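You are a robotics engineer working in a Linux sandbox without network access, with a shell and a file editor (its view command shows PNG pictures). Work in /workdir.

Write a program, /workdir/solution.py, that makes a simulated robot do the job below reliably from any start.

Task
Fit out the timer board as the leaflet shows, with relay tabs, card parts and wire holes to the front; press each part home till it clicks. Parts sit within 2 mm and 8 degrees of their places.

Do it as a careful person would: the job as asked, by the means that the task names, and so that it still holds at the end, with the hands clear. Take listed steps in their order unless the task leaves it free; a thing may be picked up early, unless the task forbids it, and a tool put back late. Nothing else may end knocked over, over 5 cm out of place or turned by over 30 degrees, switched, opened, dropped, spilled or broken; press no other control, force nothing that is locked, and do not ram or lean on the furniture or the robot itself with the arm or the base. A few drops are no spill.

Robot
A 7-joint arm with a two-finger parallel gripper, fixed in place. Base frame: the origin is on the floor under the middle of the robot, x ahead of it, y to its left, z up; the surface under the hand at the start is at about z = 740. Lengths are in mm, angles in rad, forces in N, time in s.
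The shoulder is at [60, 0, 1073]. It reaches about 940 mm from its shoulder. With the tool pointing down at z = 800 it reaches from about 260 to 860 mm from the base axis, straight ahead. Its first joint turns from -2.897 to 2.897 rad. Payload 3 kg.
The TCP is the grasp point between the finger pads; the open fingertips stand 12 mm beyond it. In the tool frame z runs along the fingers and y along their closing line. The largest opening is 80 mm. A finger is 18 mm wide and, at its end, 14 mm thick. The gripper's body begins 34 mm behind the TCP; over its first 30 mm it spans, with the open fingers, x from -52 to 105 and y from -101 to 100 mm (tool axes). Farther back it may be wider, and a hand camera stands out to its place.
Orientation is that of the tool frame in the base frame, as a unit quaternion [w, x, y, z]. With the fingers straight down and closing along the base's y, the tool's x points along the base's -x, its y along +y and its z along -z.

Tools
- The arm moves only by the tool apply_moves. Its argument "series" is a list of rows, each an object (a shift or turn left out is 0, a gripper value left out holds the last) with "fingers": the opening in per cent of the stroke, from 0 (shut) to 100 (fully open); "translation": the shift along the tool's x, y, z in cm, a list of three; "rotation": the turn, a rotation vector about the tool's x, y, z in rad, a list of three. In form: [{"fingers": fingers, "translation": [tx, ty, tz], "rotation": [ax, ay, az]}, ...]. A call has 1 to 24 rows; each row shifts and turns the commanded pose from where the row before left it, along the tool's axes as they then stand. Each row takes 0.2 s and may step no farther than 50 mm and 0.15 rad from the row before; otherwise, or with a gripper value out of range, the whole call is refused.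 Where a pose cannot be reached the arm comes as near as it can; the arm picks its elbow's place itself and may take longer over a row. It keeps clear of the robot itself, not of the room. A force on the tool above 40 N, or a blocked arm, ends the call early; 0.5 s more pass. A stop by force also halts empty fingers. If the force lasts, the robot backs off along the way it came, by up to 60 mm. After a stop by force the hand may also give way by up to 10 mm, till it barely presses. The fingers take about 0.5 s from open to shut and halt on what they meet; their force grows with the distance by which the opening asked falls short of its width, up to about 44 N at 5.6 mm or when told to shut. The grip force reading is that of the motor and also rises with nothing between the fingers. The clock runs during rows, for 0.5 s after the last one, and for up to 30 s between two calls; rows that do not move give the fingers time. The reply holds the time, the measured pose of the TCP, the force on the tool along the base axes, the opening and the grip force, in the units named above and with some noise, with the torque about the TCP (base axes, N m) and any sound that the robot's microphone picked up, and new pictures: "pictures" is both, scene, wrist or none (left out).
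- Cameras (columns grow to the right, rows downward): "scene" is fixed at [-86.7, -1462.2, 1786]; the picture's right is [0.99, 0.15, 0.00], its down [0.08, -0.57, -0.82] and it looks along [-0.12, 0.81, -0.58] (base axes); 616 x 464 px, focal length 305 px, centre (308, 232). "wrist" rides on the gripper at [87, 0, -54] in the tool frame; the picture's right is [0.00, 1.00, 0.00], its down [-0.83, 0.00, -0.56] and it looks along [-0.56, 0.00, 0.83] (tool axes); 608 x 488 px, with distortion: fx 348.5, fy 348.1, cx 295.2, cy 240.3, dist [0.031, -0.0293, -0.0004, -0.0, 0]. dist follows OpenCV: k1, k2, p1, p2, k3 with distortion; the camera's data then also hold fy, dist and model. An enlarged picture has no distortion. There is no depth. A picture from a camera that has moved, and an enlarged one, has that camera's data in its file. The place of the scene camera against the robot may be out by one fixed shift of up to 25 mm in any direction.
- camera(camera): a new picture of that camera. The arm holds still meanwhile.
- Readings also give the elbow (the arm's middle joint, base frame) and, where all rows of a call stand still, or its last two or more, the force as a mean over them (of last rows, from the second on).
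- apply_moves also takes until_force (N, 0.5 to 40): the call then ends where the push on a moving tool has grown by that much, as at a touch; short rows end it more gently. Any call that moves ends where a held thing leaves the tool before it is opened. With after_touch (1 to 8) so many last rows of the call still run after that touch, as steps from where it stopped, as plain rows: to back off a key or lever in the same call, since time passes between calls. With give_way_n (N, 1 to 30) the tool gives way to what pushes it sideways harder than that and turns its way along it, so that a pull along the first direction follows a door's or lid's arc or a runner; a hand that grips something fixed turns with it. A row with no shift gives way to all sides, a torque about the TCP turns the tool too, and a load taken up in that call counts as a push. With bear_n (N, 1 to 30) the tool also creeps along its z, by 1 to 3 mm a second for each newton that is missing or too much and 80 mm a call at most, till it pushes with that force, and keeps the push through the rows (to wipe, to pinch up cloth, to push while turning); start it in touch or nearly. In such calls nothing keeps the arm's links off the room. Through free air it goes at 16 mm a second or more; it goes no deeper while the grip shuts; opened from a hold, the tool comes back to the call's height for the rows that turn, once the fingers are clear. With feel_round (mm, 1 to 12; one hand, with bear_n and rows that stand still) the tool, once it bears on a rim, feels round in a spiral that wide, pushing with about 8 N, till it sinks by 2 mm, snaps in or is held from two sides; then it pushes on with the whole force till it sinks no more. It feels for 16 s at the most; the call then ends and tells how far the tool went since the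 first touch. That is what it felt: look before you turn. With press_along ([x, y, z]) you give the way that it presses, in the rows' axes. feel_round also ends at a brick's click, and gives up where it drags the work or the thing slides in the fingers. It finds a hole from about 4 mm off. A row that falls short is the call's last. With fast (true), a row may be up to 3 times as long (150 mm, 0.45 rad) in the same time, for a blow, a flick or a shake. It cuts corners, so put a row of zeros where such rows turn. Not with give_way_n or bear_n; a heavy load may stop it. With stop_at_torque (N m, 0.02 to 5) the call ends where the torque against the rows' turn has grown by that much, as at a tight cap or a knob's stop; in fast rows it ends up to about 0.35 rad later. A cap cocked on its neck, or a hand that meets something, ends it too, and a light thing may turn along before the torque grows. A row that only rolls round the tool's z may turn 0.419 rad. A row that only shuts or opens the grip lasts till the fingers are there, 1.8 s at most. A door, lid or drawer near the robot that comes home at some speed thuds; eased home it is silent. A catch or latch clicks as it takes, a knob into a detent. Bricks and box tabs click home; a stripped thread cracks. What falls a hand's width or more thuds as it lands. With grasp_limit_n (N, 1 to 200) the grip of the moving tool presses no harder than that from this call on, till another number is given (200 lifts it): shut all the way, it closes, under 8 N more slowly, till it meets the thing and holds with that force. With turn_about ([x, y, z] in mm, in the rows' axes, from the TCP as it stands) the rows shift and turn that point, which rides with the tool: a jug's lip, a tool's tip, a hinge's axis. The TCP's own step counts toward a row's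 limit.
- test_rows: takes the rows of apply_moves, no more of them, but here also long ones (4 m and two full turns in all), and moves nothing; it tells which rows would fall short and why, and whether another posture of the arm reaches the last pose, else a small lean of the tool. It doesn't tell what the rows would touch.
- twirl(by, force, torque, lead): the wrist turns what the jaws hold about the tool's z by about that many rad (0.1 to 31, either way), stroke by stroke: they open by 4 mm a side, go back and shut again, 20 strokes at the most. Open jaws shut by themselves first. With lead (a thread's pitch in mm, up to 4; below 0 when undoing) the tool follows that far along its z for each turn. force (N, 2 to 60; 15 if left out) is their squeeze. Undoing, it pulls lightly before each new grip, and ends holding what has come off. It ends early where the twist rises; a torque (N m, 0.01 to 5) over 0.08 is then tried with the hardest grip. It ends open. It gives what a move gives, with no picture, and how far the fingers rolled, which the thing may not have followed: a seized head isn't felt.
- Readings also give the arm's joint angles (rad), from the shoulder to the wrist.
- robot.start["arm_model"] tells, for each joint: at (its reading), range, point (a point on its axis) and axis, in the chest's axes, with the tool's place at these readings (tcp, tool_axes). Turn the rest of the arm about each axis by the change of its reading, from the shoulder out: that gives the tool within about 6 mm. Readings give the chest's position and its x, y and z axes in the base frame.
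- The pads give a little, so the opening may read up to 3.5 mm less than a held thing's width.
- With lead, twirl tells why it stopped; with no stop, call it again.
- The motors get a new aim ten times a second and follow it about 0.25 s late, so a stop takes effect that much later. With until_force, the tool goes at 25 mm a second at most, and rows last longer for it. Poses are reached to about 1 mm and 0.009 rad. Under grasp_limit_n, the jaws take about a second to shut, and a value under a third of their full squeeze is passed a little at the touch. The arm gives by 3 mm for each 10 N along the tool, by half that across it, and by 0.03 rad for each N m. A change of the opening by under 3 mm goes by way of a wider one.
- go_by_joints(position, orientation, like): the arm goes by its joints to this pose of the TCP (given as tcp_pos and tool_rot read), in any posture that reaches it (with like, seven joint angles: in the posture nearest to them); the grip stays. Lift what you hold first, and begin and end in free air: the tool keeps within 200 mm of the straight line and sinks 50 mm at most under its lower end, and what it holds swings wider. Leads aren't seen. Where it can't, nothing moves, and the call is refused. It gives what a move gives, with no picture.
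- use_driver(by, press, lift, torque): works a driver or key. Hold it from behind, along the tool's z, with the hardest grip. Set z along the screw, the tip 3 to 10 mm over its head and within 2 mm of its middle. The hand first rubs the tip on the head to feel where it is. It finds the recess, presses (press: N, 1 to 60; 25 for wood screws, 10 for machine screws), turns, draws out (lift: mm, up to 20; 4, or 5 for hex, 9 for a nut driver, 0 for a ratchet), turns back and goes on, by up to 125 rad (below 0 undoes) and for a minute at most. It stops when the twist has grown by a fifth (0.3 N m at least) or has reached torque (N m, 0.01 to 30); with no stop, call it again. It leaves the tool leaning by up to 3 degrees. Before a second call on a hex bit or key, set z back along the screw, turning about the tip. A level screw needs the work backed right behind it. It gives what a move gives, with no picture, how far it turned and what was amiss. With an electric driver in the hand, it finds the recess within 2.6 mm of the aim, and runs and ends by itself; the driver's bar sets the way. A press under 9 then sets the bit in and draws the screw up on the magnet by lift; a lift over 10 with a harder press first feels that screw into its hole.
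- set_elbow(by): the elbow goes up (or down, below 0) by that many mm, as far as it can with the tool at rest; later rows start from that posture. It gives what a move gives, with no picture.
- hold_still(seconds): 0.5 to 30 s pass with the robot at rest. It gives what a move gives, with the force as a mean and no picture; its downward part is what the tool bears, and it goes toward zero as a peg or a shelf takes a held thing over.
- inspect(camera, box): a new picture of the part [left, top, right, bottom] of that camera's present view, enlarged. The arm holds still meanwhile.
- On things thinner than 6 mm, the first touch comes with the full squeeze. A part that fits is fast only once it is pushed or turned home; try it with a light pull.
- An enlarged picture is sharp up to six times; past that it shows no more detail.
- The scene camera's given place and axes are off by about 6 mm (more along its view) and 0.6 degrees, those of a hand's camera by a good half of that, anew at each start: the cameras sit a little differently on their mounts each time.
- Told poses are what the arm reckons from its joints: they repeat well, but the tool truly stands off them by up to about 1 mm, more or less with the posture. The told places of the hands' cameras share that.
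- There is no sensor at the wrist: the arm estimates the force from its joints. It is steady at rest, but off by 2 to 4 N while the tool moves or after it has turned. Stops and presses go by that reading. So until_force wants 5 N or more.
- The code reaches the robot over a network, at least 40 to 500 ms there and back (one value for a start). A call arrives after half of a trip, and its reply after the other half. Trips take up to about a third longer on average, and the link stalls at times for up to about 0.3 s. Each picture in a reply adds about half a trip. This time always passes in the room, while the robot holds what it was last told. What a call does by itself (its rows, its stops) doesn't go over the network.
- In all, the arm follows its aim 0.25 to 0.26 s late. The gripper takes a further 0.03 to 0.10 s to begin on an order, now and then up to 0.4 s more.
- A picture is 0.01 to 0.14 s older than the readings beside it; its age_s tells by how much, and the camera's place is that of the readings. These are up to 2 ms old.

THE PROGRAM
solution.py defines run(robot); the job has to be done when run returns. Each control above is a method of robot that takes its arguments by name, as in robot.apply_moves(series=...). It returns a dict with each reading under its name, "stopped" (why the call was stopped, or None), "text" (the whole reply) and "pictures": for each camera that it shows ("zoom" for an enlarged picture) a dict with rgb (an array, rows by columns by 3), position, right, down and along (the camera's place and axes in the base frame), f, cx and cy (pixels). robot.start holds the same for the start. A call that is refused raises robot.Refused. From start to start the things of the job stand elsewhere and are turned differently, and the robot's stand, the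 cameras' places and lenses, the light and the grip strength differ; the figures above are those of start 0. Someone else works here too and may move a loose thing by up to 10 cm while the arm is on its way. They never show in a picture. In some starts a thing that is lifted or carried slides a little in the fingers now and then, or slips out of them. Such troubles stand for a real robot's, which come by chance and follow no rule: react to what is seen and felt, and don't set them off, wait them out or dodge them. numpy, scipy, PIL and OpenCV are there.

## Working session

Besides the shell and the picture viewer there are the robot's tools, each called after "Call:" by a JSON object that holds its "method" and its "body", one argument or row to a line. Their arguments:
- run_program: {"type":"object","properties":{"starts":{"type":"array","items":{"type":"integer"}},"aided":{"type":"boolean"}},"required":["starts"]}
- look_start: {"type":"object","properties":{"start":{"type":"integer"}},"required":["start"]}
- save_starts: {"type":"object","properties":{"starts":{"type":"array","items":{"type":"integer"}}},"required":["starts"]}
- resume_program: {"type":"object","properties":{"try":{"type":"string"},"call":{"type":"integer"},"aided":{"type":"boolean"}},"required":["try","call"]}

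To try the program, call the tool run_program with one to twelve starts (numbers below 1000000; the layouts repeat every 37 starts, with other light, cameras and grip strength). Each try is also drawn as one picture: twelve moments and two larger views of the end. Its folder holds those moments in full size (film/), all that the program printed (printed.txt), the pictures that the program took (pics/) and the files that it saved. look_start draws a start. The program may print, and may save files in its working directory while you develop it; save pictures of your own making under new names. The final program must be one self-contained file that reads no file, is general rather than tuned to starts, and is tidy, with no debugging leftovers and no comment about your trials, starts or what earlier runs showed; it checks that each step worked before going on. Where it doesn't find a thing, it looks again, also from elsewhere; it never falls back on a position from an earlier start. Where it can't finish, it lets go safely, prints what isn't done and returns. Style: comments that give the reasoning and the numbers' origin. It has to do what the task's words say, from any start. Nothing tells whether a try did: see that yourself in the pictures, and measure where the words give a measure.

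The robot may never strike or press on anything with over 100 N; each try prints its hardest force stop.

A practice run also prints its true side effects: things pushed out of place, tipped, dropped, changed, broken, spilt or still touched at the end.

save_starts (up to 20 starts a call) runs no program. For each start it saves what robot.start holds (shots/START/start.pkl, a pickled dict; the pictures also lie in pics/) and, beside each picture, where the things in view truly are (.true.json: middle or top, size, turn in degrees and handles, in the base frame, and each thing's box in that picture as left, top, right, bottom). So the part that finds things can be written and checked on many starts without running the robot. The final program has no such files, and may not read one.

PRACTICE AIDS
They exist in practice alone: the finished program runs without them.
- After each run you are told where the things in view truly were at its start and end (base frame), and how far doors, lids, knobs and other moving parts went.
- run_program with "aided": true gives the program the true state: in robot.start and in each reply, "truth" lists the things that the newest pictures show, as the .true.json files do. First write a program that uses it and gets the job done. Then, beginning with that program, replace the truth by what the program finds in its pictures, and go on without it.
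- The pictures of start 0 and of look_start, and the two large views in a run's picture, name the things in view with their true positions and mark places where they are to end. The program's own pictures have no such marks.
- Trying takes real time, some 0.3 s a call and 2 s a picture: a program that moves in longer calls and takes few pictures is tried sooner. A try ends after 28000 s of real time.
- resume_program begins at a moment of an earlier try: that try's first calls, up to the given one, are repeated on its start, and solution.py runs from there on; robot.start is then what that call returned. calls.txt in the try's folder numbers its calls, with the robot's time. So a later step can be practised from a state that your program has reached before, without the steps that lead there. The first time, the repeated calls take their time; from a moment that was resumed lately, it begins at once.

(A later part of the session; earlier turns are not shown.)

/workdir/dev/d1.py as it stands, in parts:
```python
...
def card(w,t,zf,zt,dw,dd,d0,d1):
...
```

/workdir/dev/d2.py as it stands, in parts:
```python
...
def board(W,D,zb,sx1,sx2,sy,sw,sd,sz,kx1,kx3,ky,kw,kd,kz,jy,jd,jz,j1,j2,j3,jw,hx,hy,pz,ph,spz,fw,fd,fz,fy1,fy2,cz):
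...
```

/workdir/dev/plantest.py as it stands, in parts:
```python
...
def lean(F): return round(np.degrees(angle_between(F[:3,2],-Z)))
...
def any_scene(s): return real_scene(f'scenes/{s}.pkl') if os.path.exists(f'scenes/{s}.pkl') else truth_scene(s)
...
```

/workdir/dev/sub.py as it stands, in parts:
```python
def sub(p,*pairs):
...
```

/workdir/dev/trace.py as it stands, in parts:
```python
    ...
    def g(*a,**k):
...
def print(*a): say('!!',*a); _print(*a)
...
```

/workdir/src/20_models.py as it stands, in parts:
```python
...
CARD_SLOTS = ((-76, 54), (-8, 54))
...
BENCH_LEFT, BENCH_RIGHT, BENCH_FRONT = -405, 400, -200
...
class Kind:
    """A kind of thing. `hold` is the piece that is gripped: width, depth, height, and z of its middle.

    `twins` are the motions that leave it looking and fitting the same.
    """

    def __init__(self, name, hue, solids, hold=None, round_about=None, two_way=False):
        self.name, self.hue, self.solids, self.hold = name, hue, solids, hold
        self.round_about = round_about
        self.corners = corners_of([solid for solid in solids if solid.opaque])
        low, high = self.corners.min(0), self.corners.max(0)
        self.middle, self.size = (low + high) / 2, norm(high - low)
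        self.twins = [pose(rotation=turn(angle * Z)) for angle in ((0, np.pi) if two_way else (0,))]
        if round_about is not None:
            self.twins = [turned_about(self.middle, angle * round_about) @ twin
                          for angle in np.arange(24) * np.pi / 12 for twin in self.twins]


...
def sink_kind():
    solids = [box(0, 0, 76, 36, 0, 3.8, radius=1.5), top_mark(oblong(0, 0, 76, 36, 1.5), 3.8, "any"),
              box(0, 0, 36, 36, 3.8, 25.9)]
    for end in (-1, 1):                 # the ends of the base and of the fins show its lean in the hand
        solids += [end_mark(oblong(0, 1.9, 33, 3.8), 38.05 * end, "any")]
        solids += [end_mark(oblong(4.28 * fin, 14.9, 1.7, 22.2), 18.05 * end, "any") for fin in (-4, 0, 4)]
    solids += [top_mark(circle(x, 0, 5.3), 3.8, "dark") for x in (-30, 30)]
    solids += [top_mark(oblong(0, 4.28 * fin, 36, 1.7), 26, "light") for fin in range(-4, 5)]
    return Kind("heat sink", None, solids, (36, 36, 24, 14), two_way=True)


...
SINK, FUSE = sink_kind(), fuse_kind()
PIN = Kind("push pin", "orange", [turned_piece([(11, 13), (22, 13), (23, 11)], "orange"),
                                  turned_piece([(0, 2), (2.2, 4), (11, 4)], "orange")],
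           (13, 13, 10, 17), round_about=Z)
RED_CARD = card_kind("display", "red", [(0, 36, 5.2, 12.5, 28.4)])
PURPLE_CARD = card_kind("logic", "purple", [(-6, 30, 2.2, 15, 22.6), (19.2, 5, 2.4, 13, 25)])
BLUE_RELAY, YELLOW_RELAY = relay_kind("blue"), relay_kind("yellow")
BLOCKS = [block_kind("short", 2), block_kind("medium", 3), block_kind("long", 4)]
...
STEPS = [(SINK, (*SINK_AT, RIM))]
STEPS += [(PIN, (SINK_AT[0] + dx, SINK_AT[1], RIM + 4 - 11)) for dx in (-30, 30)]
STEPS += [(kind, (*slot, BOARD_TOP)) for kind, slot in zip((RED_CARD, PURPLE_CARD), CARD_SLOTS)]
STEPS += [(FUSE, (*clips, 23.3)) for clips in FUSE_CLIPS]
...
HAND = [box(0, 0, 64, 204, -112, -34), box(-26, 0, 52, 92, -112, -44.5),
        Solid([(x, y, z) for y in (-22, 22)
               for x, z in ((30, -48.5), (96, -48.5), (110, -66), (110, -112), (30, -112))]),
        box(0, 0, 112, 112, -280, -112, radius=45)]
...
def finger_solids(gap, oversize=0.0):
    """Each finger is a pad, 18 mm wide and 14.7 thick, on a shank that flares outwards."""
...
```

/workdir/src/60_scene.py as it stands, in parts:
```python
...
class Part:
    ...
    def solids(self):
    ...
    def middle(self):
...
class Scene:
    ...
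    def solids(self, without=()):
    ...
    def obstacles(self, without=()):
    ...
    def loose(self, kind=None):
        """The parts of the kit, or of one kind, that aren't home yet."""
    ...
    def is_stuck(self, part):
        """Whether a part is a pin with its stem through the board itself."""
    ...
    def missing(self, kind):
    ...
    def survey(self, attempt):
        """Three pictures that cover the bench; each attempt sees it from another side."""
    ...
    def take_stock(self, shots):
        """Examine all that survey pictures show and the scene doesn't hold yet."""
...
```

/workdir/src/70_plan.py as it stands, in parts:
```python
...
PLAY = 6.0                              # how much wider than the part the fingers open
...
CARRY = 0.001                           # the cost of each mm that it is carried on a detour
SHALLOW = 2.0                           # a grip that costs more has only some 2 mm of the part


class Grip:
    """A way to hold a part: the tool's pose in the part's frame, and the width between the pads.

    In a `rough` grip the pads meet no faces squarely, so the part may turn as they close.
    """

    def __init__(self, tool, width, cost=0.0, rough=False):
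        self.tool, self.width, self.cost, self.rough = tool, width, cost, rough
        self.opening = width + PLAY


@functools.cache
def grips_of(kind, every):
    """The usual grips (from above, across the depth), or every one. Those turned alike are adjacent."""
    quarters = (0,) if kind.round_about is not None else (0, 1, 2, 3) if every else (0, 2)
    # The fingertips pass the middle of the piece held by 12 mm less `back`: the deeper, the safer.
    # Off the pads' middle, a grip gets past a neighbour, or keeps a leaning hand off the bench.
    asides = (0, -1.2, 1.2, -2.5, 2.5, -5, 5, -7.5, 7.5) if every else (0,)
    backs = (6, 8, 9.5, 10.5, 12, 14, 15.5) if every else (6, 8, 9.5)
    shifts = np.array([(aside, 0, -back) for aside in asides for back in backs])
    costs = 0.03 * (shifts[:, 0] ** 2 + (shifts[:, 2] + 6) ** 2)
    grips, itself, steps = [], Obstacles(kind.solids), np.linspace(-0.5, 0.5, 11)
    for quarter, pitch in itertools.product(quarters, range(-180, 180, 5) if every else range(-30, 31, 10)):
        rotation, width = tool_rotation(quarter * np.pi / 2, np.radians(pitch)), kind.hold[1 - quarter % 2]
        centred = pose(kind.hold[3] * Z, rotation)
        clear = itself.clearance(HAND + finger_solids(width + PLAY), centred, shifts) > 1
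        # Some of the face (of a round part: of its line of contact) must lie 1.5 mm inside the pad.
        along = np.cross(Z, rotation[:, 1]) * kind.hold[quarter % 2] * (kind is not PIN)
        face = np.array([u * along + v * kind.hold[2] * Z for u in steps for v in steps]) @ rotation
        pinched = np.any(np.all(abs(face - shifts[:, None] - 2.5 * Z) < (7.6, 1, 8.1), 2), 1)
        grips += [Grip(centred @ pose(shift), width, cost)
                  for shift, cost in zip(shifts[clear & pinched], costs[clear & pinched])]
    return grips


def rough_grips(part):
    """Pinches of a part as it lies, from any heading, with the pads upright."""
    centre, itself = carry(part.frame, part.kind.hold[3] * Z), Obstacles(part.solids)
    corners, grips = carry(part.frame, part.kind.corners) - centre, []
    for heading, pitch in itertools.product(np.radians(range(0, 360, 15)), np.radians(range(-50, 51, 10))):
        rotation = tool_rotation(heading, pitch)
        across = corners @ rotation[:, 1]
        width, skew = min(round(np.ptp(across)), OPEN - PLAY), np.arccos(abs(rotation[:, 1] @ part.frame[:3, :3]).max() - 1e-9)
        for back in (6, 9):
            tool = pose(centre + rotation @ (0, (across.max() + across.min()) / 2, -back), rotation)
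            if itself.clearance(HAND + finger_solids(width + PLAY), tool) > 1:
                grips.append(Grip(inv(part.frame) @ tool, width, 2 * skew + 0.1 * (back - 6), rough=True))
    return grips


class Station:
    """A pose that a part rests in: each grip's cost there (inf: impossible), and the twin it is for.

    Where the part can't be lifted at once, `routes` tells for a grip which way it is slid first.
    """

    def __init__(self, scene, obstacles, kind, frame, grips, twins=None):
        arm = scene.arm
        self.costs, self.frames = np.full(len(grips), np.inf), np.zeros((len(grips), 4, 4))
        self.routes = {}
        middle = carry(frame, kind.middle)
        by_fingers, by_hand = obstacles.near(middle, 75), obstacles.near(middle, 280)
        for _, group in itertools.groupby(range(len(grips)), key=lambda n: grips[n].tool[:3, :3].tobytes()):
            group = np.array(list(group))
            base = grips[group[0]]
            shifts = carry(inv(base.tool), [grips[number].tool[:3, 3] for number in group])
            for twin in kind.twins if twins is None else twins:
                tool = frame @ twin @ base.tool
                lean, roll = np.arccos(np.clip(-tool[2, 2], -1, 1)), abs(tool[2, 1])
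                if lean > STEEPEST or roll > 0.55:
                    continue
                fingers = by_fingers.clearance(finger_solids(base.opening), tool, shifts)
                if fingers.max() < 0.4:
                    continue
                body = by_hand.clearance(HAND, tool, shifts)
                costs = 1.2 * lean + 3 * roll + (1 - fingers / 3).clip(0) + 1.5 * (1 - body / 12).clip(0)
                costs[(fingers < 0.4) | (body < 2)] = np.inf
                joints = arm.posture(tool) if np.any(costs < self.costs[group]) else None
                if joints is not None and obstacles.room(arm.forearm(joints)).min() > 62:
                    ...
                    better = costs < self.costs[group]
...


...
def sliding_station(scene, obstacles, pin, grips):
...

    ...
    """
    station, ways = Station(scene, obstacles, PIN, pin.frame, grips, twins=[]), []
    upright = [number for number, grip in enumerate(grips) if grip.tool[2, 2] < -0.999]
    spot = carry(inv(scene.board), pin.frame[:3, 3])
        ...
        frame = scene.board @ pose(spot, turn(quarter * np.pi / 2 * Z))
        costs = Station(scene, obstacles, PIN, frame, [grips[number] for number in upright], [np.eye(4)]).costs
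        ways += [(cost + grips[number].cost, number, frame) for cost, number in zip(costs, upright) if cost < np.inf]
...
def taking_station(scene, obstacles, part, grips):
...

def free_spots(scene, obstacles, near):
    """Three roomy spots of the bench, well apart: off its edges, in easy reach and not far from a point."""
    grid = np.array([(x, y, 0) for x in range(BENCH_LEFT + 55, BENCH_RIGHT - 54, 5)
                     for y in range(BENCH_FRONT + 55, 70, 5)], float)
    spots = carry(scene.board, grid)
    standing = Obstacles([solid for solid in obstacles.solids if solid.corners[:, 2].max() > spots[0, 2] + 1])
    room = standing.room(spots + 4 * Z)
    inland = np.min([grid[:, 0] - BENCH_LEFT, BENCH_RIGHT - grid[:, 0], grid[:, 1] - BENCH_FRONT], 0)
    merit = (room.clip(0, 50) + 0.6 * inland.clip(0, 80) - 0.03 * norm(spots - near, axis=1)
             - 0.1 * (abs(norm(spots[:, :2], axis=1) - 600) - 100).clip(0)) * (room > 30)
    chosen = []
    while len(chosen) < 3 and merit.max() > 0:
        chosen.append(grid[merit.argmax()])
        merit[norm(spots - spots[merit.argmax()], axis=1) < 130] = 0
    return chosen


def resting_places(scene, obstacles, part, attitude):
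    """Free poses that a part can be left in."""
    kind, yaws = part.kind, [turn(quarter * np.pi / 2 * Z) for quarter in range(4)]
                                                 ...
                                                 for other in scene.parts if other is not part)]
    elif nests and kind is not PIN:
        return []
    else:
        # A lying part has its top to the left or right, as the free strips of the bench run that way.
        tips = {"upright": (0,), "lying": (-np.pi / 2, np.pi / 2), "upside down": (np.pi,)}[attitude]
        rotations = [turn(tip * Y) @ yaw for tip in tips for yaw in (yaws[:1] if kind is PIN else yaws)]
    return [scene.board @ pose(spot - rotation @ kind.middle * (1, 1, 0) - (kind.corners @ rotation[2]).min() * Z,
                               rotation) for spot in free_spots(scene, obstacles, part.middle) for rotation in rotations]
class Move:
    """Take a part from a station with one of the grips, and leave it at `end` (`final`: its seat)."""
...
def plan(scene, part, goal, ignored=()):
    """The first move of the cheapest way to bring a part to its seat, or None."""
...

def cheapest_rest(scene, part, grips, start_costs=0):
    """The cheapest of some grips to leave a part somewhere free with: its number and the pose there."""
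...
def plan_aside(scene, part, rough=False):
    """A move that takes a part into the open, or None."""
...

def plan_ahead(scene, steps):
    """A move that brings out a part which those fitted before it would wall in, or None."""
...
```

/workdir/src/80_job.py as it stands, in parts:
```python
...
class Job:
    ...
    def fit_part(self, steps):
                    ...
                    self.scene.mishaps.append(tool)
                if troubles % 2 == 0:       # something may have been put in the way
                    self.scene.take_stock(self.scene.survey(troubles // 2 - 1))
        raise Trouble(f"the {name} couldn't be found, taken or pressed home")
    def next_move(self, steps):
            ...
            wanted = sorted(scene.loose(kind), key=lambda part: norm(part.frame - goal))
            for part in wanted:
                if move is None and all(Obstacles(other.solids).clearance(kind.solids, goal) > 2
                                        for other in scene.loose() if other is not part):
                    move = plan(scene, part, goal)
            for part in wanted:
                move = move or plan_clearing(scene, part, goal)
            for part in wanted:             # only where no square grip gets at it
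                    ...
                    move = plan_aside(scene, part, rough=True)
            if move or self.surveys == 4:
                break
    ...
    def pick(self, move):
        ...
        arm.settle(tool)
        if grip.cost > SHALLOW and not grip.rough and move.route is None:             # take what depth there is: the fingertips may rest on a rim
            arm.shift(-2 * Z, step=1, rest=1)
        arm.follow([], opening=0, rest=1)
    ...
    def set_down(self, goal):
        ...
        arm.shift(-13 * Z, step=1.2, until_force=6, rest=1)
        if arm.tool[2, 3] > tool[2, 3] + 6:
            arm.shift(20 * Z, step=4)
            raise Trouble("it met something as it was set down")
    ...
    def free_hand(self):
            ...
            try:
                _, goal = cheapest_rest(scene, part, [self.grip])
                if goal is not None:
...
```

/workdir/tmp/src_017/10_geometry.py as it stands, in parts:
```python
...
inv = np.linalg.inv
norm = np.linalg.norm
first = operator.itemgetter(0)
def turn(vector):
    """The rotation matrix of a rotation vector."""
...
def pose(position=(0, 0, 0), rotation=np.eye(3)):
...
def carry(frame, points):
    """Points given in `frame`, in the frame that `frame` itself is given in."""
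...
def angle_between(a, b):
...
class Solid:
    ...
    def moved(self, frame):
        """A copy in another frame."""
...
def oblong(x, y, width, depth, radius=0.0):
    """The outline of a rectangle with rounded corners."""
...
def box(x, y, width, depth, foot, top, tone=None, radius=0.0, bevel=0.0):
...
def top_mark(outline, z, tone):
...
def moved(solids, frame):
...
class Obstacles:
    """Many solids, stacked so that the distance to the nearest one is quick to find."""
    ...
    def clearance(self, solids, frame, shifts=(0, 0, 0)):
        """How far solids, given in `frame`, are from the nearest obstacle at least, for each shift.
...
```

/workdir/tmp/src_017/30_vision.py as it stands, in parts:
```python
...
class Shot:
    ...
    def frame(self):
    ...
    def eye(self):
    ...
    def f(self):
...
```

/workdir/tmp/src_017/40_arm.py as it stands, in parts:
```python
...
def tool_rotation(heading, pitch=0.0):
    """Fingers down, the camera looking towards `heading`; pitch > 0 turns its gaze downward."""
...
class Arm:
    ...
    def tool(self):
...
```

```bash
cd /workdir && ./py dev/why.py 27:medium 34:medium 30:short; cat > /tmp/t.py <<'E'
exec(open('dev/plantest.py').read().split("if __name__")[0])
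sc=any_scene(27); p=[p for p in sc.parts if 'medium' in p.kind.name][0]
for kind,seat in STEPS[:11]:
    q=sc.loose(kind)[0]; q.frame=sc.board@pose(seat); q.seated=True
ob=sc.obstacles([p]); g=grips_of(p.kind,True); st=taking_station(sc,ob,p,g); print('take',st.costs.min(), np.isfinite(st.costs).sum())
for n in np.flatnonzero(np.isfinite(st.costs))[::6]: print(g[n].width,g[n].tool[:3,2].round(2),g[n].tool[:3,0].round(2),g[n].tool[:3,3].round(1),round(st.costs[n],1),lean(p.frame@g[n].tool))
print(free_spots(sc,ob,p.middle)); print(plan_aside(sc,p), plan_aside(sc,p,True))
E
./py /tmp/t.py
```

```text
27 medium terminal block [301.  39.   6.] tilt 89 yaw -95 r 784 in leaflet [ 356. -121.    6.] leaflet [-53. 124.] 5 near []
     w 22.86 head -5 lean 1 z [ 0.02 -0.   -1.  ] fing 9.6 body 19.9 forearm 126
     w 22.86 head 175 lean 1 z [ 0.02 -0.   -1.  ] fing 9.6 body 19.9 forearm 126
     w 22.86 head -5 lean 4 z [-0.07  0.   -1.  ] fing 9.5 body 23.3 forearm 117
     w 22.86 head 175 lean 4 z [-0.07  0.   -1.  ] fing 9.5 body 23.3 forearm 116
34 medium terminal block [-62.  98.   1.] tilt 1 yaw -41 r 855 in leaflet [-77. -41.  12.] leaflet [ 15. 139.] 0 near []
     w 22.86 head 49 lean 14 z [ 0.16  0.18 -0.97] fing -1.0 body 0.5 forearm 141
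     w 22.86 head -131 lean 14 z [ 0.16  0.18 -0.97] fing -1.0 body 0.5 forearm 141
     w 22.86 head 49 lean 19 z [ 0.21  0.25 -0.94] fing -1.2 body 4.8 forearm 129
     w 22.86 head -131 lean 19 z [ 0.21  0.25 -0.94] fing -1.2 body 4.8 forearm 129
30 short terminal block [137. 124.   0.] tilt 1 yaw 78 r 833 in leaflet [245.  23.  12.] leaflet [-108.   95.] 1 near []
     w 15.24 head -11 lean 25 z [-0.41  0.1  -0.91] fing 11.7 body 7.2 forearm 161
     w 15.24 head 169 lean 25 z [-0.41  0.1  -0.91] fing 11.7 body 6.2 forearm 161
     w 15.24 head -11 lean 20 z [-0.33  0.08 -0.94] fing 13.1 body 2.5 forearm 168
     w 13 head -102 lean 31 z [ 0.1   0.5  -0.86] fing -0.8 body 3.2 forearm 106
take 0.025092214763599137 947
22.86 [0.   0.91 0.42] [ 0.    0.42 -0.91] [-0.  -9.5 11.1] 2.6 26
22.86 [0.   0.91 0.42] [ 0.    0.42 -0.91] [ -0.  -13.2  10.7] 1.5 26
22.86 [0.   0.91 0.42] [ 0.    0.42 -0.91] [ -0.  -11.9  12.7] 1.7 26
22.86 [0.   0.91 0.42] [ 0.    0.42 -0.91] [ -0.  -11.6  15.6] 1.8 26
22.86 [0.   0.91 0.42] [ 0.    0.42 -0.91] [ -0.  -11.8  18.3] 1.8 26
22.86 [0.   0.91 0.42] [ 0.    0.42 -0.91] [ -0.  -10.9   2.2] 1.6 26
22.86 [0.   0.94 0.34] [ 0.    0.34 -0.94] [-0.  -9.3 13.4] 1.4 21
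22.86 [0.   0.94 0.34] [ 0.    0.34 -0.94] [ -0.  -10.9  10.3] 0.6 21
22.86 [0.   0.94 0.34] [ 0.    0.34 -0.94] [ -0.  -14.   13.1] 0.4 21
22.86 [0.   0.94 0.34] [ 0.    0.34 -0.94] [-0.  -9.2 17.5] 1.4 21
22.86 [0.   0.94 0.34] [ 0.    0.34 -0.94] [-0.  -9.6  6.7] 1.1 21
22.86 [0.   0.94 0.34] [ 0.    0.34 -0.94] [ -0.  -13.8  18.4] 0.4 21
22.86 [0.   0.97 0.26] [ 0.    0.26 -0.97] [ -0.  -10.1  12.8] 0.6 16
22.86 [0.   0.97 0.26] [ 0.    0.26 -0.97] [ -0.  -11.9  13.6] 0.3 16
22.86 [0.   0.97 0.26] [ 0.    0.26 -0.97] [ -0.  -13.2  10.7] 0.3 16
22.86 [0.   0.97 0.26] [ 0.    0.26 -0.97] [ -0.  -14.2  14.3] 0.3 16
22.86 [0.   0.97 0.26] [ 0.    0.26 -0.97] [ -0.  -14.3   9.1] 0.3 16
22.86 [0.   0.97 0.26] [ 0.    0.26 -0.97] [ -0.  -16.3  16.3] 0.3 16
22.86 [0.   0.97 0.26] [ 0.    0.26 -0.97] [ -0.  -11.1  20.3] 0.3 16
22.86 [0.   0.97 0.26] [ 0.    0.26 -0.97] [ -0.  -11.6   4.6] 0.3 16
22.86 [0.   0.98 0.17] [ 0.    0.17 -0.98] [ -0.  -13.8  13.1] 0.2 11
22.86 [0.   0.98 0.17] [ 0.    0.17 -0.98] [ -0.  -14.   14.3] 0.2 11
22.86 [0.   0.98 0.17] [ 0.    0.17 -0.98] [ -0.  -15.1  11.6] 0.2 11
22.86 [0.   0.98 0.17] [ 0.    0.17 -0.98] [ -0.  -15.7  15.3] 0.2 11
22.86 [0.   0.98 0.17] [ 0.    0.17 -0.98] [-0.  -8.7 19. ] 0.8 11
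22.86 [0.   0.98 0.17] [ 0.    0.17 -0.98] [-0.  -8.5  8.9] 0.9 11
22.86 [0.   0.98 0.17] [ 0.    0.17 -0.98] [ -0.  -10.7  21.2] 0.2 11
22.86 [0.   0.98 0.17] [ 0.    0.17 -0.98] [-0.  -9.   6.3] 0.7 11
22.86 [0.   1.   0.09] [ 0.    0.09 -1.  ] [ -0.  -10.5  14.6] 0.1 6
22.86 [0.   1.   0.09] [ 0.    0.09 -1.  ] [ -0.  -10.6  15.8] 0.1 6
22.86 [0.   1.   0.09] [ 0.    0.09 -1.  ] [ -0.  -10.4  13.4] 0.1 6
22.86 [0.   1.   0.09] [ 0.    0.09 -1.  ] [ -0.  -10.7  17.1] 0.1 6
22.86 [0.   1.   0.09] [ 0.    0.09 -1.  ] [ -0.  -10.2  12.1] 0.1 6
22.86 [0.   1.   0.09] [ 0.    0.09 -1.  ] [ -0.  -10.9  19.6] 0.1 6
22.86 [0.   1.   0.09] [ 0.    0.09 -1.  ] [ -0.  -10.    9.6] 0.1 6
22.86 [0.   1.   0.09] [ 0.    0.09 -1.  ] [ -0.  -11.1  22.1] 0.1 6
22.86 [0.   1.   0.09] [ 0.    0.09 -1.  ] [ -0.  -11.3   7. ] 0.1 6
22.86 [ 0.  1. -0.] [-0. -0. -1.] [ -0.  -12.   15.5] 0.0 1
22.86 [ 0.  1. -0.] [-0. -0. -1.] [ -0.  -12.   16.7] 0.0 1
22.86 [ 0.  1. -0.] [-0. -0. -1.] [ -0.  -12.   14.3] 0.0 1
22.86 [ 0.  1. -0.] [-0. -0. -1.] [ -0. -12.  18.] 0.0 1
22.86 [ 0.  1. -0.] [-0. -0. -1.] [ -0. -12.  13.] 0.0 1
22.86 [ 0.  1. -0.] [-0. -0. -1.] [ -0.  -12.   20.5] 0.0 1
22.86 [ 0.  1. -0.] [-0. -0. -1.] [ -0.  -12.   10.5] 0.0 1
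22.86 [ 0.  1. -0.] [-0. -0. -1.] [ -0. -12.  23.] 0.0 1
22.86 [ 0.  1. -0.] [-0. -0. -1.] [ -0. -12.   8.] 0.0 1
22.86 [ 0.    1.   -0.09] [-0.   -0.09 -1.  ] [ -0.  -12.   16.5] 0.1 4
22.86 [ 0.    1.   -0.09] [-0.   -0.09 -1.  ] [ -0.  -11.8  17.7] 0.1 4
22.86 [ 0.    1.   -0.09] [-0.   -0.09 -1.  ] [ -0.  -12.1  15.4] 0.1 4
22.86 [ 0.    1.   -0.09] [-0.   -0.09 -1.  ] [ -0.  -11.7  19. ] 0.1 4
22.86 [ 0.    1.   -0.09] [-0.   -0.09 -1.  ] [ -0.  -12.2  14.1] 0.1 4
22.86 [ 0.    1.   -0.09] [-0.   -0.09 -1.  ] [ -0.  -11.5  21.5] 0.1 4
22.86 [ 0.    1.   -0.09] [-0.   -0.09 -1.  ] [ -0.  -12.4  11.6] 0.1 4
22.86 [ 0.    1.   -0.09] [-0.   -0.09 -1.  ] [ -0.  -11.3  24. ] 0.1 4
22.86 [ 0.    1.   -0.09] [-0.   -0.09 -1.  ] [ -0.  -12.6   9.1] 0.1 4
22.86 [ 0.    0.98 -0.17] [-0.   -0.17 -0.98] [ -0.  -11.8  17.6] 0.3 9
22.86 [ 0.    0.98 -0.17] [-0.   -0.17 -0.98] [ -0.  -11.6  18.8] 0.4 9
22.86 [ 0.    0.98 -0.17] [-0.   -0.17 -0.98] [ -0.  -12.   16.4] 0.2 9
22.86 [ 0.    0.98 -0.17] [-0.   -0.17 -0.98] [ -0.  -13.4  20.4] 0.3 9
22.86 [ 0.    0.98 -0.17] [-0.   -0.17 -0.98] [ -0.  -14.2  15.5] 0.2 9
22.86 [ 0.    0.98 -0.17] [-0.   -0.17 -0.98] [ -0.  -14.4  23.1] 0.2 9
22.86 [ 0.    0.98 -0.17] [-0.   -0.17 -0.98] [ -0.  -16.1  13.3] 0.2 9
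22.86 [ 0.    0.98 -0.17] [-0.   -0.17 -0.98] [-0.  -9.2  9.5] 0.6 9
22.86 [ 0.    0.97 -0.26] [-0.   -0.26 -0.97] [-0.  -9.2 18. ] 1.7 14
22.86 [ 0.    0.97 -0.26] [-0.   -0.26 -0.97] [-0.  -9.8 19.4] 1.5 14
22.86 [ 0.    0.97 -0.26] [-0.   -0.26 -0.97] [ -0.  -11.9  17.4] 0.9 14
22.86 [ 0.    0.97 -0.26] [-0.   -0.26 -0.97] [ -0.  -12.9  21.5] 1.0 14
22.86 [ 0.    0.97 -0.26] [-0.   -0.26 -0.97] [ -0.  -14.2  16.7] 0.6 14
22.86 [ 0.    0.97 -0.26] [-0.   -0.26 -0.97] [-0.  -9.  12.7] 1.4 14
22.86 [ 0.    0.97 -0.26] [-0.   -0.26 -0.97] [-0.  -9.6 25.9] 1.8 14
22.86 [ 0.    0.97 -0.26] [-0.   -0.26 -0.97] [ -0.  -13.5  11.4] 0.3 14
22.86 [ 0.    0.94 -0.34] [-0.   -0.34 -0.94] [ -0.  -10.6  14.1] 1.6 19
22.86 [ 0.    0.94 -0.34] [-0.   -0.34 -0.94] [ -0.  -11.5  11.7] 1.1 19
22.86 [ 0.    0.94 -0.34] [0.   0.34 0.94] [ -0.  -12.1  17.3] 1.6 19
22.86 [ 0.    0.94 -0.34] [0.   0.34 0.94] [ -0.  -16.3  16.1] 1.5 19
22.86 [ 0.    0.94 -0.34] [0.   0.34 0.94] [ -0.  -17.1  13.8] 1.2 19
22.86 [ 0.    0.97 -0.26] [0.   0.26 0.97] [-0.  -9.5 16.8] 1.5 14
22.86 [ 0.    0.97 -0.26] [0.   0.26 0.97] [-0.  -9.8 19.4] 1.5 14
22.86 [ 0.    0.97 -0.26] [0.   0.26 0.97] [ -0.  -10.8  15.8] 0.9 14
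22.86 [ 0.    0.97 -0.26] [0.   0.26 0.97] [ -0.  -10.9  21. ] 1.2 14
22.86 [ 0.    0.97 -0.26] [0.   0.26 0.97] [ -0.  -12.9  13.8] 0.6 14
22.86 [ 0.    0.97 -0.26] [0.   0.26 0.97] [ -0.  -13.7  24.3] 1.3 14
22.86 [ 0.    0.97 -0.26] [0.   0.26 0.97] [ -0.  -16.9  12.3] 0.3 14
22.86 [ 0.    0.98 -0.17] [0.   0.17 0.98] [ -0.  -11.8  17.6] 0.3 9
22.86 [ 0.    0.98 -0.17] [0.   0.17 0.98] [ -0.  -12.   16.4] 0.2 9
22.86 [ 0.    0.98 -0.17] [0.   0.17 0.98] [ -0.  -11.6  18.8] 0.4 9
22.86 [ 0.    0.98 -0.17] [0.   0.17 0.98] [ -0.  -12.3  15.1] 0.2 9
22.86 [ 0.    0.98 -0.17] [0.   0.17 0.98] [ -0.  -13.4  20.4] 0.3 9
22.86 [ 0.    0.98 -0.17] [0.   0.17 0.98] [ -0.  -14.7  13. ] 0.2 9
22.86 [ 0.    0.98 -0.17] [0.   0.17 0.98] [ -0.  -14.4  23.1] 0.2 9
22.86 [ 0.    0.98 -0.17] [0.   0.17 0.98] [ -0.  -16.6  10.8] 0.2 9
22.86 [ 0.    1.   -0.09] [0.   0.09 1.  ] [-0.  -8.  16.2] 0.6 4
22.86 [ 0.    1.   -0.09] [0.   0.09 1.  ] [-0.  -8.1 15. ] 0.6 4
22.86 [ 0.    1.   -0.09] [0.   0.09 1.  ] [-0.  -7.9 17.4] 0.6 4
22.86 [ 0.    1.   -0.09] [0.   0.09 1.  ] [-0.  -8.2 13.7] 0.5 4
22.86 [ 0.    1.   -0.09] [0.   0.09 1.  ] [-0.  -7.8 18.7] 0.8 4
22.86 [ 0.    1.   -0.09] [0.   0.09 1.  ] [-0.  -8.4 11.2] 0.5 4
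22.86 [ 0.    1.   -0.09] [0.   0.09 1.  ] [-0.  -7.5 21.2] 1.0 4
22.86 [ 0.    1.   -0.09] [0.   0.09 1.  ] [-0.  -8.6  8.7] 0.4 4
22.86 [ 0.    1.   -0.09] [0.   0.09 1.  ] [-0.  -7.3 23.7] 1.2 4
22.86 [ 0.  1. -0.] [0. 0. 1.] [-0.  -8.  15.5] 0.4 1
22.86 [ 0.  1. -0.] [0. 0. 1.] [-0.  -8.  14.3] 0.4 1
22.86 [ 0.  1. -0.] [0. 0. 1.] [-0.  -8.  16.7] 0.4 1
22.86 [ 0.  1. -0.] [0. 0. 1.] [-0. -8. 13.] 0.4 1
22.86 [ 0.  1. -0.] [0. 0. 1.] [-0. -8. 18.] 0.4 1
22.86 [ 0.  1. -0.] [0. 0. 1.] [-0.  -8.  10.5] 0.4 1
22.86 [ 0.  1. -0.] [0. 0. 1.] [-0.  -8.  20.5] 0.4 1
22.86 [ 0.  1. -0.] [0. 0. 1.] [-0. -8.  8.] 0.4 1
22.86 [ 0.  1. -0.] [0. 0. 1.] [-0. -8. 23.] 0.3 1
22.86 [0.   1.   0.09] [-0.   -0.09  1.  ] [-0.  -8.  14.8] 0.7 6
22.86 [0.   1.   0.09] [-0.   -0.09  1.  ] [-0.  -7.9 13.6] 0.8 6
22.86 [0.   1.   0.09] [-0.   -0.09  1.  ] [-0.  -8.1 16. ] 0.7 6
22.86 [0.   1.   0.09] [-0.   -0.09  1.  ] [-0.  -7.8 12.3] 0.8 6
22.86 [0.   1.   0.09] [-0.   -0.09  1.  ] [-0.  -8.2 17.3] 0.7 6
22.86 [0.   1.   0.09] [-0.   -0.09  1.  ] [-0.  -7.5  9.8] 0.9 6
22.86 [0.   1.   0.09] [-0.   -0.09  1.  ] [-0.  -8.4 19.8] 0.6 6
22.86 [0.   1.   0.09] [-0.   -0.09  1.  ] [-0.  -8.8  7.2] 0.5 6
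22.86 [0.   1.   0.09] [-0.   -0.09  1.  ] [ -0.  -10.1  22.1] 0.1 6
22.86 [0.   0.98 0.17] [-0.   -0.17  0.98] [-0.  -9.4 13.9] 0.6 11
22.86 [0.   0.98 0.17] [-0.   -0.17  0.98] [ -0.  -10.1  12.5] 0.3 11
22.86 [0.   0.98 0.17] [-0.   -0.17  0.98] [ -0.  -10.5  14.9] 0.2 11
22.86 [0.   0.98 0.17] [-0.   -0.17  0.98] [ -0.  -11.4  11. ] 0.2 11
22.86 [0.   0.98 0.17] [-0.   -0.17  0.98] [ -0.  -12.3  15.9] 0.2 11
22.86 [0.   0.98 0.17] [-0.   -0.17  0.98] [ -0.  -12.9   8.1] 0.2 11
22.86 [0.   0.98 0.17] [-0.   -0.17  0.98] [ -0.  -14.7  18. ] 0.2 11
22.86 [0.   0.98 0.17] [-0.   -0.17  0.98] [ -0.  -14.    5.4] 0.2 11
22.86 [0.   0.98 0.17] [-0.   -0.17  0.98] [ -0.  -16.6  20.2] 0.2 11
22.86 [0.   0.97 0.26] [-0.   -0.26  0.97] [-0.  -8.9 11.9] 1.0 16
22.86 [0.   0.97 0.26] [-0.   -0.26  0.97] [ -0.  -10.5  13.9] 0.5 16
22.86 [0.   0.97 0.26] [-0.   -0.26  0.97] [ -0.  -10.9  10. ] 0.4 16
22.86 [0.   0.97 0.26] [-0.   -0.26  0.97] [ -0.  -12.2  14.8] 0.3 16
22.86 [0.   0.97 0.26] [-0.   -0.26  0.97] [ -0.  -13.7   6.7] 0.3 16
22.86 [0.   0.97 0.26] [-0.   -0.26  0.97] [ -0.  -16.3  16.3] 0.3 16
22.86 [0.   0.97 0.26] [-0.   -0.26  0.97] [ -0.  -12.1  20. ] 0.3 16
22.86 [0.   0.94 0.34] [-0.   -0.34  0.94] [ -0.  -11.3  11.4] 0.5 21
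22.86 [0.   0.94 0.34] [-0.   -0.34  0.94] [ -0.  -14.2   9.1] 0.4 21
22.86 [0.   0.94 0.34] [-0.   -0.34  0.94] [-0.  -9.   9.6] 1.3 21
22.86 [0.   0.94 0.34] [-0.   -0.34  0.94] [ -0.  -12.1  13.7] 0.4 21
22.86 [0.   0.94 0.34] [-0.   -0.34  0.94] [-0.  -9.2 17.5] 1.1 21
22.86 [0.   0.94 0.34] [-0.   -0.34  0.94] [ -0.  -10.6   3.7] 0.8 21
22.86 [0.   0.94 0.34] [-0.   -0.34  0.94] [ -0.  -15.7  17.8] 0.4 21
22.86 [0.   0.91 0.42] [-0.   -0.42  0.91] [ -0.  -10.4   9.3] 1.0 26
22.86 [0.   0.91 0.42] [-0.   -0.42  0.91] [ -0.  -13.2  10.7] 0.5 26
22.86 [0.   0.91 0.42] [-0.   -0.42  0.91] [ -0.  -10.6  13.3] 0.9 26
22.86 [0.   0.91 0.42] [-0.   -0.42  0.91] [-0.  -9.4 16.7] 1.3 26
22.86 [0.   0.91 0.42] [-0.   -0.42  0.91] [-0.  -9.5  2.8] 1.3 26
22.86 [0.   0.91 0.42] [-0.   -0.42  0.91] [ -0.  -15.9  16.4] 0.5 26
22.86 [0.   0.87 0.5 ] [-0.   -0.5   0.87] [ -0.  -11.5   7.5] 0.8 31
22.86 [0.   0.87 0.5 ] [-0.   -0.5   0.87] [ -0.  -10.9   6.3] 1.1 31
22.86 [0.   0.87 0.5 ] [-0.   -0.5   0.87] [ -0.  -14.7   9.9] 0.7 31
22.86 [0.   0.87 0.5 ] [-0.   -0.5   0.87] [ -0.  -12.9  13.8] 0.7 31
22.86 [0.   0.87 0.5 ] [-0.   -0.5   0.87] [ -0.  -12.8  16.7] 0.7 31
22.86 [0.   0.82 0.57] [-0.   -0.57  0.82] [ -0.  -12.7   6.6] 1.3 36
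22.86 [0.   0.82 0.57] [-0.   -0.57  0.82] [ -0.  -10.    5.4] 2.3 36
22.86 [0.   0.82 0.57] [-0.   -0.57  0.82] [-0.  -9.8  2.5] 2.2 36
22.86 [0.   0.82 0.57] [-0.   -0.57  0.82] [ -0.  -15.6  10.7] 0.9 36
22.86 [0.   0.82 0.57] [-0.   -0.57  0.82] [ -0.  -17.   12.8] 0.8 36
22.86 [0.   0.77 0.64] [-0.   -0.64  0.77] [ -0.  -13.9  10.3] 2.0 41
[array([ 130., -130.,    0.]), array([330.,  10.,   0.]), array([   0., -130.,    0.])]
<__main__.Move object at 0x7f7d3fd882f0> <__main__.Move object at 0x7f7d40607c50>
```

```bash
cd /workdir && cat >> /tmp/t.py <<'E'
goal=sc.board@pose(STEPS[11][1]); print('PLAN',plan(sc,p,goal))
end=Station(sc,ob,p.kind,goal,g); print('end',end.costs.min(), {x.width for x,c in zip(g,end.costs) if c<9})
for att in ('upright','lying'):
    print(att,[ (carry(inv(sc.board),f[:3,3]).round()[:2].tolist(), round(float((s.costs+st.costs).min()),1), round(float((s.costs+end.costs).min()),1)) for f in resting_places(sc,ob,p,att) for s in [Station(sc,ob,p.kind,f,g)]])
E
sed -i '/flatnonzero/d' /tmp/t.py; ./py /tmp/t.py; sed -n '/^\[430\]/,/^\[518\]/p' runs/018_start27/trace.txt | cut -c1-150
```

```text
take 0.025092214763599137 947
[array([ 130., -130.,    0.]), array([330.,  10.,   0.]), array([   0., -130.,    0.])]
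<__main__.Move object at 0x7fd689bac2f0> <__main__.Move object at 0x7fd68a4afd90>
PLAN None
end 0.0 {13}
upright [([130.0, -130.0], inf, 0.0), ([130.0, -130.0], inf, 0.0), ([130.0, -130.0], inf, 0.0), ([130.0, -130.0], inf, 0.0), ([330.0, 10.0], inf, 0.0), ([330.0, 10.0], inf, 0.0), ([330.0, 10.0], inf, 0.0), ([330.0, 10.0], inf, 0.0), ([0.0, -130.0], inf, 0.0), ([0.0, -130.0], inf, 0.0), ([0.0, -130.0], inf, 0.0), ([0.0, -130.0], inf, 0.0)]
lying [([142.0, -130.0], inf, inf), ([142.0, -130.0], 0.0, inf), ([142.0, -130.0], inf, inf), ([142.0, -130.0], inf, inf), ([118.0, -130.0], inf, inf), ([118.0, -130.0], inf, inf), ([118.0, -130.0], inf, inf), ([118.0, -130.0], 0.0, inf), ([342.0, 10.0], inf, inf), ([342.0, 10.0], 0.0, inf), ([342.0, 10.0], inf, inf), ([342.0, 10.0], inf, inf), ([318.0, 10.0], inf, inf), ([318.0, 10.0], inf, inf), ([318.0, 10.0], inf, inf), ([318.0, 10.0], 0.0, inf), ([12.0, -130.0], inf, inf), ([12.0, -130.0], 0.0, inf), ([12.0, -130.0], inf, inf), ([12.0, -130.0], inf, inf), ([-12.0, -130.0], inf, inf), ([-12.0, -130.0], inf, inf), ([-12.0, -130.0], inf, inf), ([-12.0, -130.0], 0.0, inf)]
[430]   HOME board 0.79 [ 0.4 -0.2 -0.6] pushes 1 dz -0.5 snap
[430] MOVE short terminal block own 0.1 final w 13 [ 0.   0.  23.5] pick h 55 lean 1 put h -180 lean 0 cpu 0
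[441]   picked share 0.73 [-0.   0.3 -0.1] gap 12.1 q [ 0.8  0.5 -0.2  2.3  0.2  0.4  0.2]
[443]   in hand [0.62, 0.55, 0.58, 0.47] [-0.4  0.3  0.2] [ 0.  -1.1  0. ]
[450]   HOME board 0.79 [-0.2 -0.2 -0.4] pushes 1 dz -0.5 snap
[462] examine lime [0.61, 0.58, 0.54] medium terminal block [301.7  39.1   5.9] yaw -96 tilt 89
[471] examine lime [0.0, 0.0, 0.0] NOTHING at [-47.6  36.3  22. ]
[483] examine orange [0.0] NOTHING at [-402.2   99.1   22. ]
[494] examine lime [0.44, 0.51, 0.62] medium terminal block [302.   39.3   5.9] yaw -95 tilt 88
[500] examine lime [0.76] medium terminal block [301.3  39.4   5.7] yaw -95 tilt 89
[507] examine orange [] NOTHING at [-26.3  63.7  22. ]
[518] examine lime [0.53, 0.58, 0.55] medium terminal block [301.7  39.2   6.9] yaw -95 tilt 92
```

```bash
cd /workdir && cat > /tmp/e.py <<'E'
exec(open('/workdir/dev/sub.py').read())
sub('20_models.py',
('''    solids = [box(0, 0, 76, 36, 0, 3.8, radius=1.5), top_mark(oblong(0, 0, 76, 36, 1.5), 3.8, "any"),
              box(0, 0, 36, 36, 3.8, 25.9)]''','''    solids = [box(0, 0, 36, 36, 3.8, 25.9), box(0, 0, 76, 36, 0, 3.8, radius=1.5),
              top_mark(oblong(0, 0, 76, 36, 1.5), 3.8, "any")]'''),
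('''    """A kind of thing. `hold` is the piece that is gripped: width, depth, height, and z of its middle.

    `twins` are the motions that leave it looking and fitting the same.''',
'''    """A kind of thing. The first of its solids is its body.

    `hold` is the piece of that which is gripped: width, depth, height, and z of its middle.
    `twins` are the motions that leave it looking and fitting the same.'''),
("BLUE_RELAY, YELLOW_RELAY = ","CARDS = [RED_CARD, PURPLE_CARD]\nBLUE_RELAY, YELLOW_RELAY = "),
("zip((RED_CARD, PURPLE_CARD), CARD_SLOTS)","zip(CARDS, CARD_SLOTS)"),
)
sub('70_plan.py',
("SHALLOW = 2.0                           # a grip that costs more has only some 2 mm of the part\n",
 "ROUGH = 1.5                             # the least cost of a rough grip\n"),
(("class Grip:","@functools.cache"),
'''class Grip:
    """A way to hold a part: the tool's pose in the part's frame, and the width between the pads.

    In a `rough` grip the pads meet no faces squarely, so the part may turn as they close. A shallow
    one is tried `deeper` (mm) than planned: the fingertips then rest on whatever is below.
    """

    def __init__(self, tool, width, cost=0.0, rough=False, deeper=0.0):
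        self.tool, self.width, self.cost, self.rough, self.deeper = tool, width, cost, rough, deeper
        self.opening = width + PLAY


'''),
('''        grips += [Grip(centred @ pose(shift), width, cost)
                  for shift, cost in zip(shifts[clear & pinched], costs[clear & pinched])]
    return grips
''','''        grips += [Grip(centred @ pose(shift), width, cost, deeper=2 * (cost > 2))
                  for shift, cost in zip(shifts[clear & pinched], costs[clear & pinched])]
    return grips + (skimming_grips(kind) if every and kind in CARDS else [])


def skimming_grips(card):
    """Pinches of the side edges of a card that lies flat, with the fingertips down at its lower face."""
    grips = []
    for quarter, side, pitch in itertools.product((1, 3), (-1, 1), (30, 45, 60, 90)):
        rotation = tool_rotation(quarter * np.pi / 2, np.radians(side * pitch))
        down = np.sign(rotation[1, 2]) * Y
        lowest = rotation @ (9 * np.sign(round(rotation[:, 0] @ down, 2)), 0, 12)
        grips += [Grip(pose(height * Z + depth * down - lowest, rotation), card.hold[0],
                       2 + 0.02 * abs(height - 28) - 0.2 * depth, deeper=3 - depth)
                  for height in (20, 28, 36, 44) for depth in (0.3, -0.5, -1.3)]
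    return grips
'''),
(("def rough_grips(part):","class Station:"),
'''def rough_grips(part):
    """Pinches of a part as it lies, from any heading and with any lean."""
    centre, itself = carry(part.frame, part.kind.hold[3] * Z), Obstacles(part.solids)
    corners, grips = part.solids[0].corners - centre, []
    shifts = np.array([(aside, 0, -back) for aside in (0, -4, 4) for back in (6, 8, 10)])
    costs = ROUGH + 0.03 * (shifts[:, 0] ** 2 + (shifts[:, 2] + 6) ** 2)
    for angles in itertools.product(range(0, 360, 15), range(-50, 51, 10), range(-30, 31, 10)):
        heading, pitch, roll = np.radians(angles)
        rotation = tool_rotation(heading, pitch) @ turn(roll * X)
        across = corners @ rotation[:, 1]
        width = round(np.ptp(across))
        skew = min(angle_between(rotation[:, 1], axis) for axis in np.vstack([part.frame[:3, :3].T, -part.frame[:3, :3].T]))
        centred = pose(centre + rotation[:, 1] * (across.max() + across.min()) / 2, rotation)
        clear = itself.clearance(finger_solids(width + PLAY), centred, shifts) > 1
        grips += [Grip(inv(part.frame) @ centred @ pose(shift), width, cost + 1.5 * skew, rough=True)
                  for shift, cost in zip(shifts[clear], costs[clear])]
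    return grips


'''),
("            for twin in kind.twins if twins is None else twins:","            for twin in [np.eye(4)] if base.rough or exact else kind.twins:"),
("frame, grips, twins=None):","frame, grips, exact=False):"),
('''    Where the part can't be lifted at once, `routes` tells for a grip which way it is slid first.
''','''    With `exact`, no twins are tried. Where the part can't be lifted at once, `routes` tells for a grip
    which way it is slid first.
'''),
('''    station, ways = Station(scene, obstacles, PIN, pin.frame, grips, twins=[]), []
''','''    station, ways = Station(scene, obstacles, PIN, pin.frame, grips, exact=True), []
    station.costs[:] = np.inf
'''),
("[grips[number] for number in upright], [np.eye(4)]).costs","[grips[number] for number in upright], exact=True).costs"),
(("def free_spots(","def resting_places("),
'''def free_spots(scene, obstacles, near):
    """Free spots of the bench in easy reach: two off its edges and near a point, then the two roomiest."""
    grid = np.array([(x, y, 0) for x in range(BENCH_LEFT + 55, BENCH_RIGHT - 54, 5)
                     for y in range(BENCH_FRONT + 55, 70, 5)], float)
    spots = carry(scene.board, grid)
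    standing = Obstacles([solid for solid in obstacles.solids if solid.corners[:, 2].max() > spots[0, 2] + 1])
    room = standing.room(spots + 4 * Z)
    inland = np.min([grid[:, 0] - BENCH_LEFT, BENCH_RIGHT - grid[:, 0], grid[:, 1] - BENCH_FRONT], 0)
    handy = room.clip(0, 50) + 0.6 * inland.clip(0, 80) - 0.03 * norm(spots - near, axis=1)
    roomy = room.clip(0, 60) + 0.05 * abs(grid[:, 0]) - 0.1 * grid[:, 1]
    far, free, chosen = 0.1 * (abs(norm(spots[:, :2], axis=1) - 600) - 100).clip(0), room > 30, []
    for merit in (handy, handy, roomy, roomy):
        if free.any():
            chosen.append(grid[np.where(free, merit - far, -np.inf).argmax()])
            free &= norm(grid - chosen[-1], axis=1) > 90
    return chosen


'''),
('''    elif nests and kind is not PIN:
        return []
''','''    elif kind is FUSE or kind in CARDS and attitude != "lying":
        return []
'''),
('''        rotations = [turn(tip * Y) @ yaw for tip in tips for yaw in (yaws[:1] if kind is PIN else yaws)]
''','''        spins = yaws[:1] if kind is PIN else yaws[1::2] if kind in CARDS else yaws
        rotations = [turn(tip * Y) @ spin for tip in tips for spin in spins]
'''),
(("def cheapest_rest(","def plan_ahead("),
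'''def cheapest_rest(scene, part, grips, costs):
    """The cheapest of some grips to leave a part somewhere free with: its number and the pose there."""
    obstacles, rough = scene.obstacles([part]), grips[0].rough
    numbers = np.sort(np.argsort(costs)[:min(np.isfinite(costs).sum(), 300)])
    for attitude in ("as it is",) if rough else ("upright", "as it is", "lying", "upside down"):
        ways = []
        for frame in resting_places(scene, obstacles, part, attitude):
            away = norm((frame - part.frame)[:3, 3])
            if away > 30 or part is scene.held:
                station = Station(scene, obstacles, part.kind, frame, [grips[number] for number in numbers])
                total = station.costs + costs[numbers] + CARRY * (1 + 3 * rough) * away
                ways.append((total.min(), numbers[total.argmin()], station.frames[total.argmin()]))
        if ways and min(ways, key=first)[0] < np.inf:
            return min(ways, key=first)[1:]
    return None, None


def ways_to_take(scene, obstacles, part):
    """Sets of grips for a part where it is, ever more costly to try: each with its station and costs."""
    for stage in range(2 if scene.is_stuck(part) else 3):
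        grips = rough_grips(part) if stage == 2 else grips_of(part.kind, stage == 1)
        station = taking_station(scene, obstacles, part, grips)
        yield grips, station, station.costs + [grip.cost for grip in grips]


def taking_cost(scene, obstacles, part):
    least = np.inf
    for _, _, costs in ways_to_take(scene, obstacles, part):
        least = min(least, costs.min(initial=np.inf))
        if least < 2:
            break
    return least


def plan_aside(scene, part, ignored=()):
    """A move that takes a part into the open, or None."""
    best = (np.inf, None)
    for grips, start, costs in ways_to_take(scene, scene.obstacles([part, *ignored]), part):
        number, end = cheapest_rest(scene, part, grips, costs) if costs.min(initial=np.inf) < best[0] else (None, None)
        if end is not None:
            best = min(best, (costs[number], Move(part, grips, number, start, end)), key=first)
        if best[0] < 2:
            break
    return best[1]


def plan_clearing(scene, part, goal):
    """A move that takes away a neighbour which keeps a part from its seat, or None."""
    others = [other for other in scene.loose() if other is not part]
    for ignored in ([other for other in others if other.kind not in CARDS], others):
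        move = plan(scene, part, goal, ignored) or plan_aside(scene, part, ignored)
        if move:
            hand = HAND + finger_solids(move.grip.opening) + moved(part.kind.solids, inv(move.grip.tool))
            rooms = {other: min(Obstacles(other.solids).clearance(hand, frame @ move.grip.tool)
                                for frame in (move.start, move.end)) for other in ignored}
            for other in sorted(rooms, key=rooms.get):
                move = plan_aside(scene, other) if rooms[other] < 2 else None
                if move:
                    return move
    return None


'''),
)
sub('80_job.py',
(("            for part in wanted:\n                move = move or plan_clearing","            if move or self.surveys == 4:"),
'''            for part in wanted:
                if move is None and not is_handy(scene, part):
                    move = plan_aside(scene, part)
            for part in wanted:
                move = move or plan_clearing(scene, part, goal)
'''),
('''                if troubles % 2 == 0:       # something may have been put in the way
                    self.scene.take_stock(self.scene.survey(troubles // 2 - 1))''',
'''                # A part that is lost must be found first, and something may have been put in the way.
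                if troubles % 2 == 0 or any(self.scene.missing(kind) for kind, _ in steps):
                    self.scene.take_stock(self.scene.survey(troubles - 1))'''),
('''        if grip.cost > SHALLOW and not grip.rough and move.route is None:             # take what depth there is: the fingertips may rest on a rim
            arm.shift(-2 * Z, step=1, rest=1)''','''        if grip.deeper and move.route is None:
            arm.shift(-grip.deeper * Z, step=1, rest=1)'''),
("cheapest_rest(scene, part, [self.grip])","cheapest_rest(scene, part, [self.grip], np.zeros(1))"),
("        if arm.tool[2, 3] > tool[2, 3] + 6:\n","        if arm.tool[2, 3] > tool[2, 3] + (10 if self.grip.rough else 5):\n"),
)
sub('70_plan.py',
("def plan_aside(scene, part, ignored=()):",'''def is_handy(scene, part):
    """Whether a part lies where moving it into the open would gain nothing."""
    obstacles = scene.obstacles([part])
    return any(norm((carry(scene.board, spot) - part.middle)[:2]) < 30 for spot in free_spots(scene, obstacles, part.middle))


def plan_aside(scene, part, ignored=()):'''))
E
python3 /tmp/e.py; grep -n "def angle_between" -A4 src/10_geometry.py; (T=550 ./py dev/plantest.py 27 34 5 > /tmp/a.txt 2>&1 & T=550 ./py dev/plantest.py 30 18 24 > /tmp/b.txt 2>&1; wait); cat /tmp/a.txt /tmp/b.txt
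```

```text
55:def angle_between(a, b):
56-    return np.arctan2(norm(np.cross(a, b)), np.dot(a, b))
57-
58-
59-def swing(a, b):
27  fuse [233.  12.  11.] tilt 0 -> home  own 0.8 leans 30 30 [ 3.1  0.  15.5] 2s
27  fuse [233.  50.  11.] tilt 0 -> home  own 0.8 leans 30 30 [-3.1  0.  -5.2] 2s
27  medium terminal block [301.  39.   6.] tilt 89 -> [-333.  -55.    6.] tilt 90  own 0.4 leans 1 0 [-0.  -9.5 15.5] 21s
27  medium terminal block [-333.  -55.    6.] tilt 90 -> [-350. -145.   -0.] tilt 0  own 1.4 leans 50 40 [ -0.  -10.6  20.3] 12s
27 total 44
34 [heat sink] medium terminal block [-62.  98.   1.] tilt 1 -> [  65. -125.   -0.] tilt 1 ROUGH own 2.3 leans 10 10 [ 0.6 -1.4 23.4] 11s
34 [heat sink] short terminal block [-157.  108.    0.] tilt 1 -> [-255. -145.   -0.] tilt 0  own 0.0 leans 15 15 [-0.  -1.6 21.3] 5s
34 push pin ['[ 15. -34.   8.] tilt 0'] FAIL 5
34 total 25
5  heat sink [  87. -122.    0.] tilt 0 -> home  own 0.0 leans 0 0 [ 0.  0. 20.] 25s
5  push pin [-51. -32.   8.] tilt 0 -> home SLIDE 80 [-130.  -31.   35.] own 0.4 leans 0 0 [ 0.   0.  26.5] 0s
5  long terminal block [267. 134.   0.] tilt 3 -> [ 130. -130.   -0.] tilt 3 ROUGH own 2.6 leans 30 30 [ 2.  -2.  20.8] 16s
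5 total 43
30  short terminal block [137. 124.   0.] tilt 1 -> home  own 1.1 leans 25 25 [-0.  -8.5 22. ] 13s
30 total 22
18 [push pin] red display card [-235.   -3.    5.] tilt 4 -> [-331.   -5.    0.] tilt 4  own 0.0 leans 4 4 [ 0.  0. 48.] 9s
18  push pin [-184.  -30.   12.] tilt 90 -> [-265. -134.    7.] tilt 90 ROUGH own 3.6 leans 0 0 [10.   3.1 19.5] 3s
18  push pin [-265. -134.    7.] tilt 90 -> [ 292. -145.    6.] tilt 90  own 0.4 leans 0 0 [-9.5  0.  17. ] 8s
18  push pin [ 292. -145.    6.] tilt 90 -> [-257.  -65.   11.] tilt 0  own 1.1 leans 30 60 [ 9.8  0.  24. ] 5s
18 total 36
24 total 12
```

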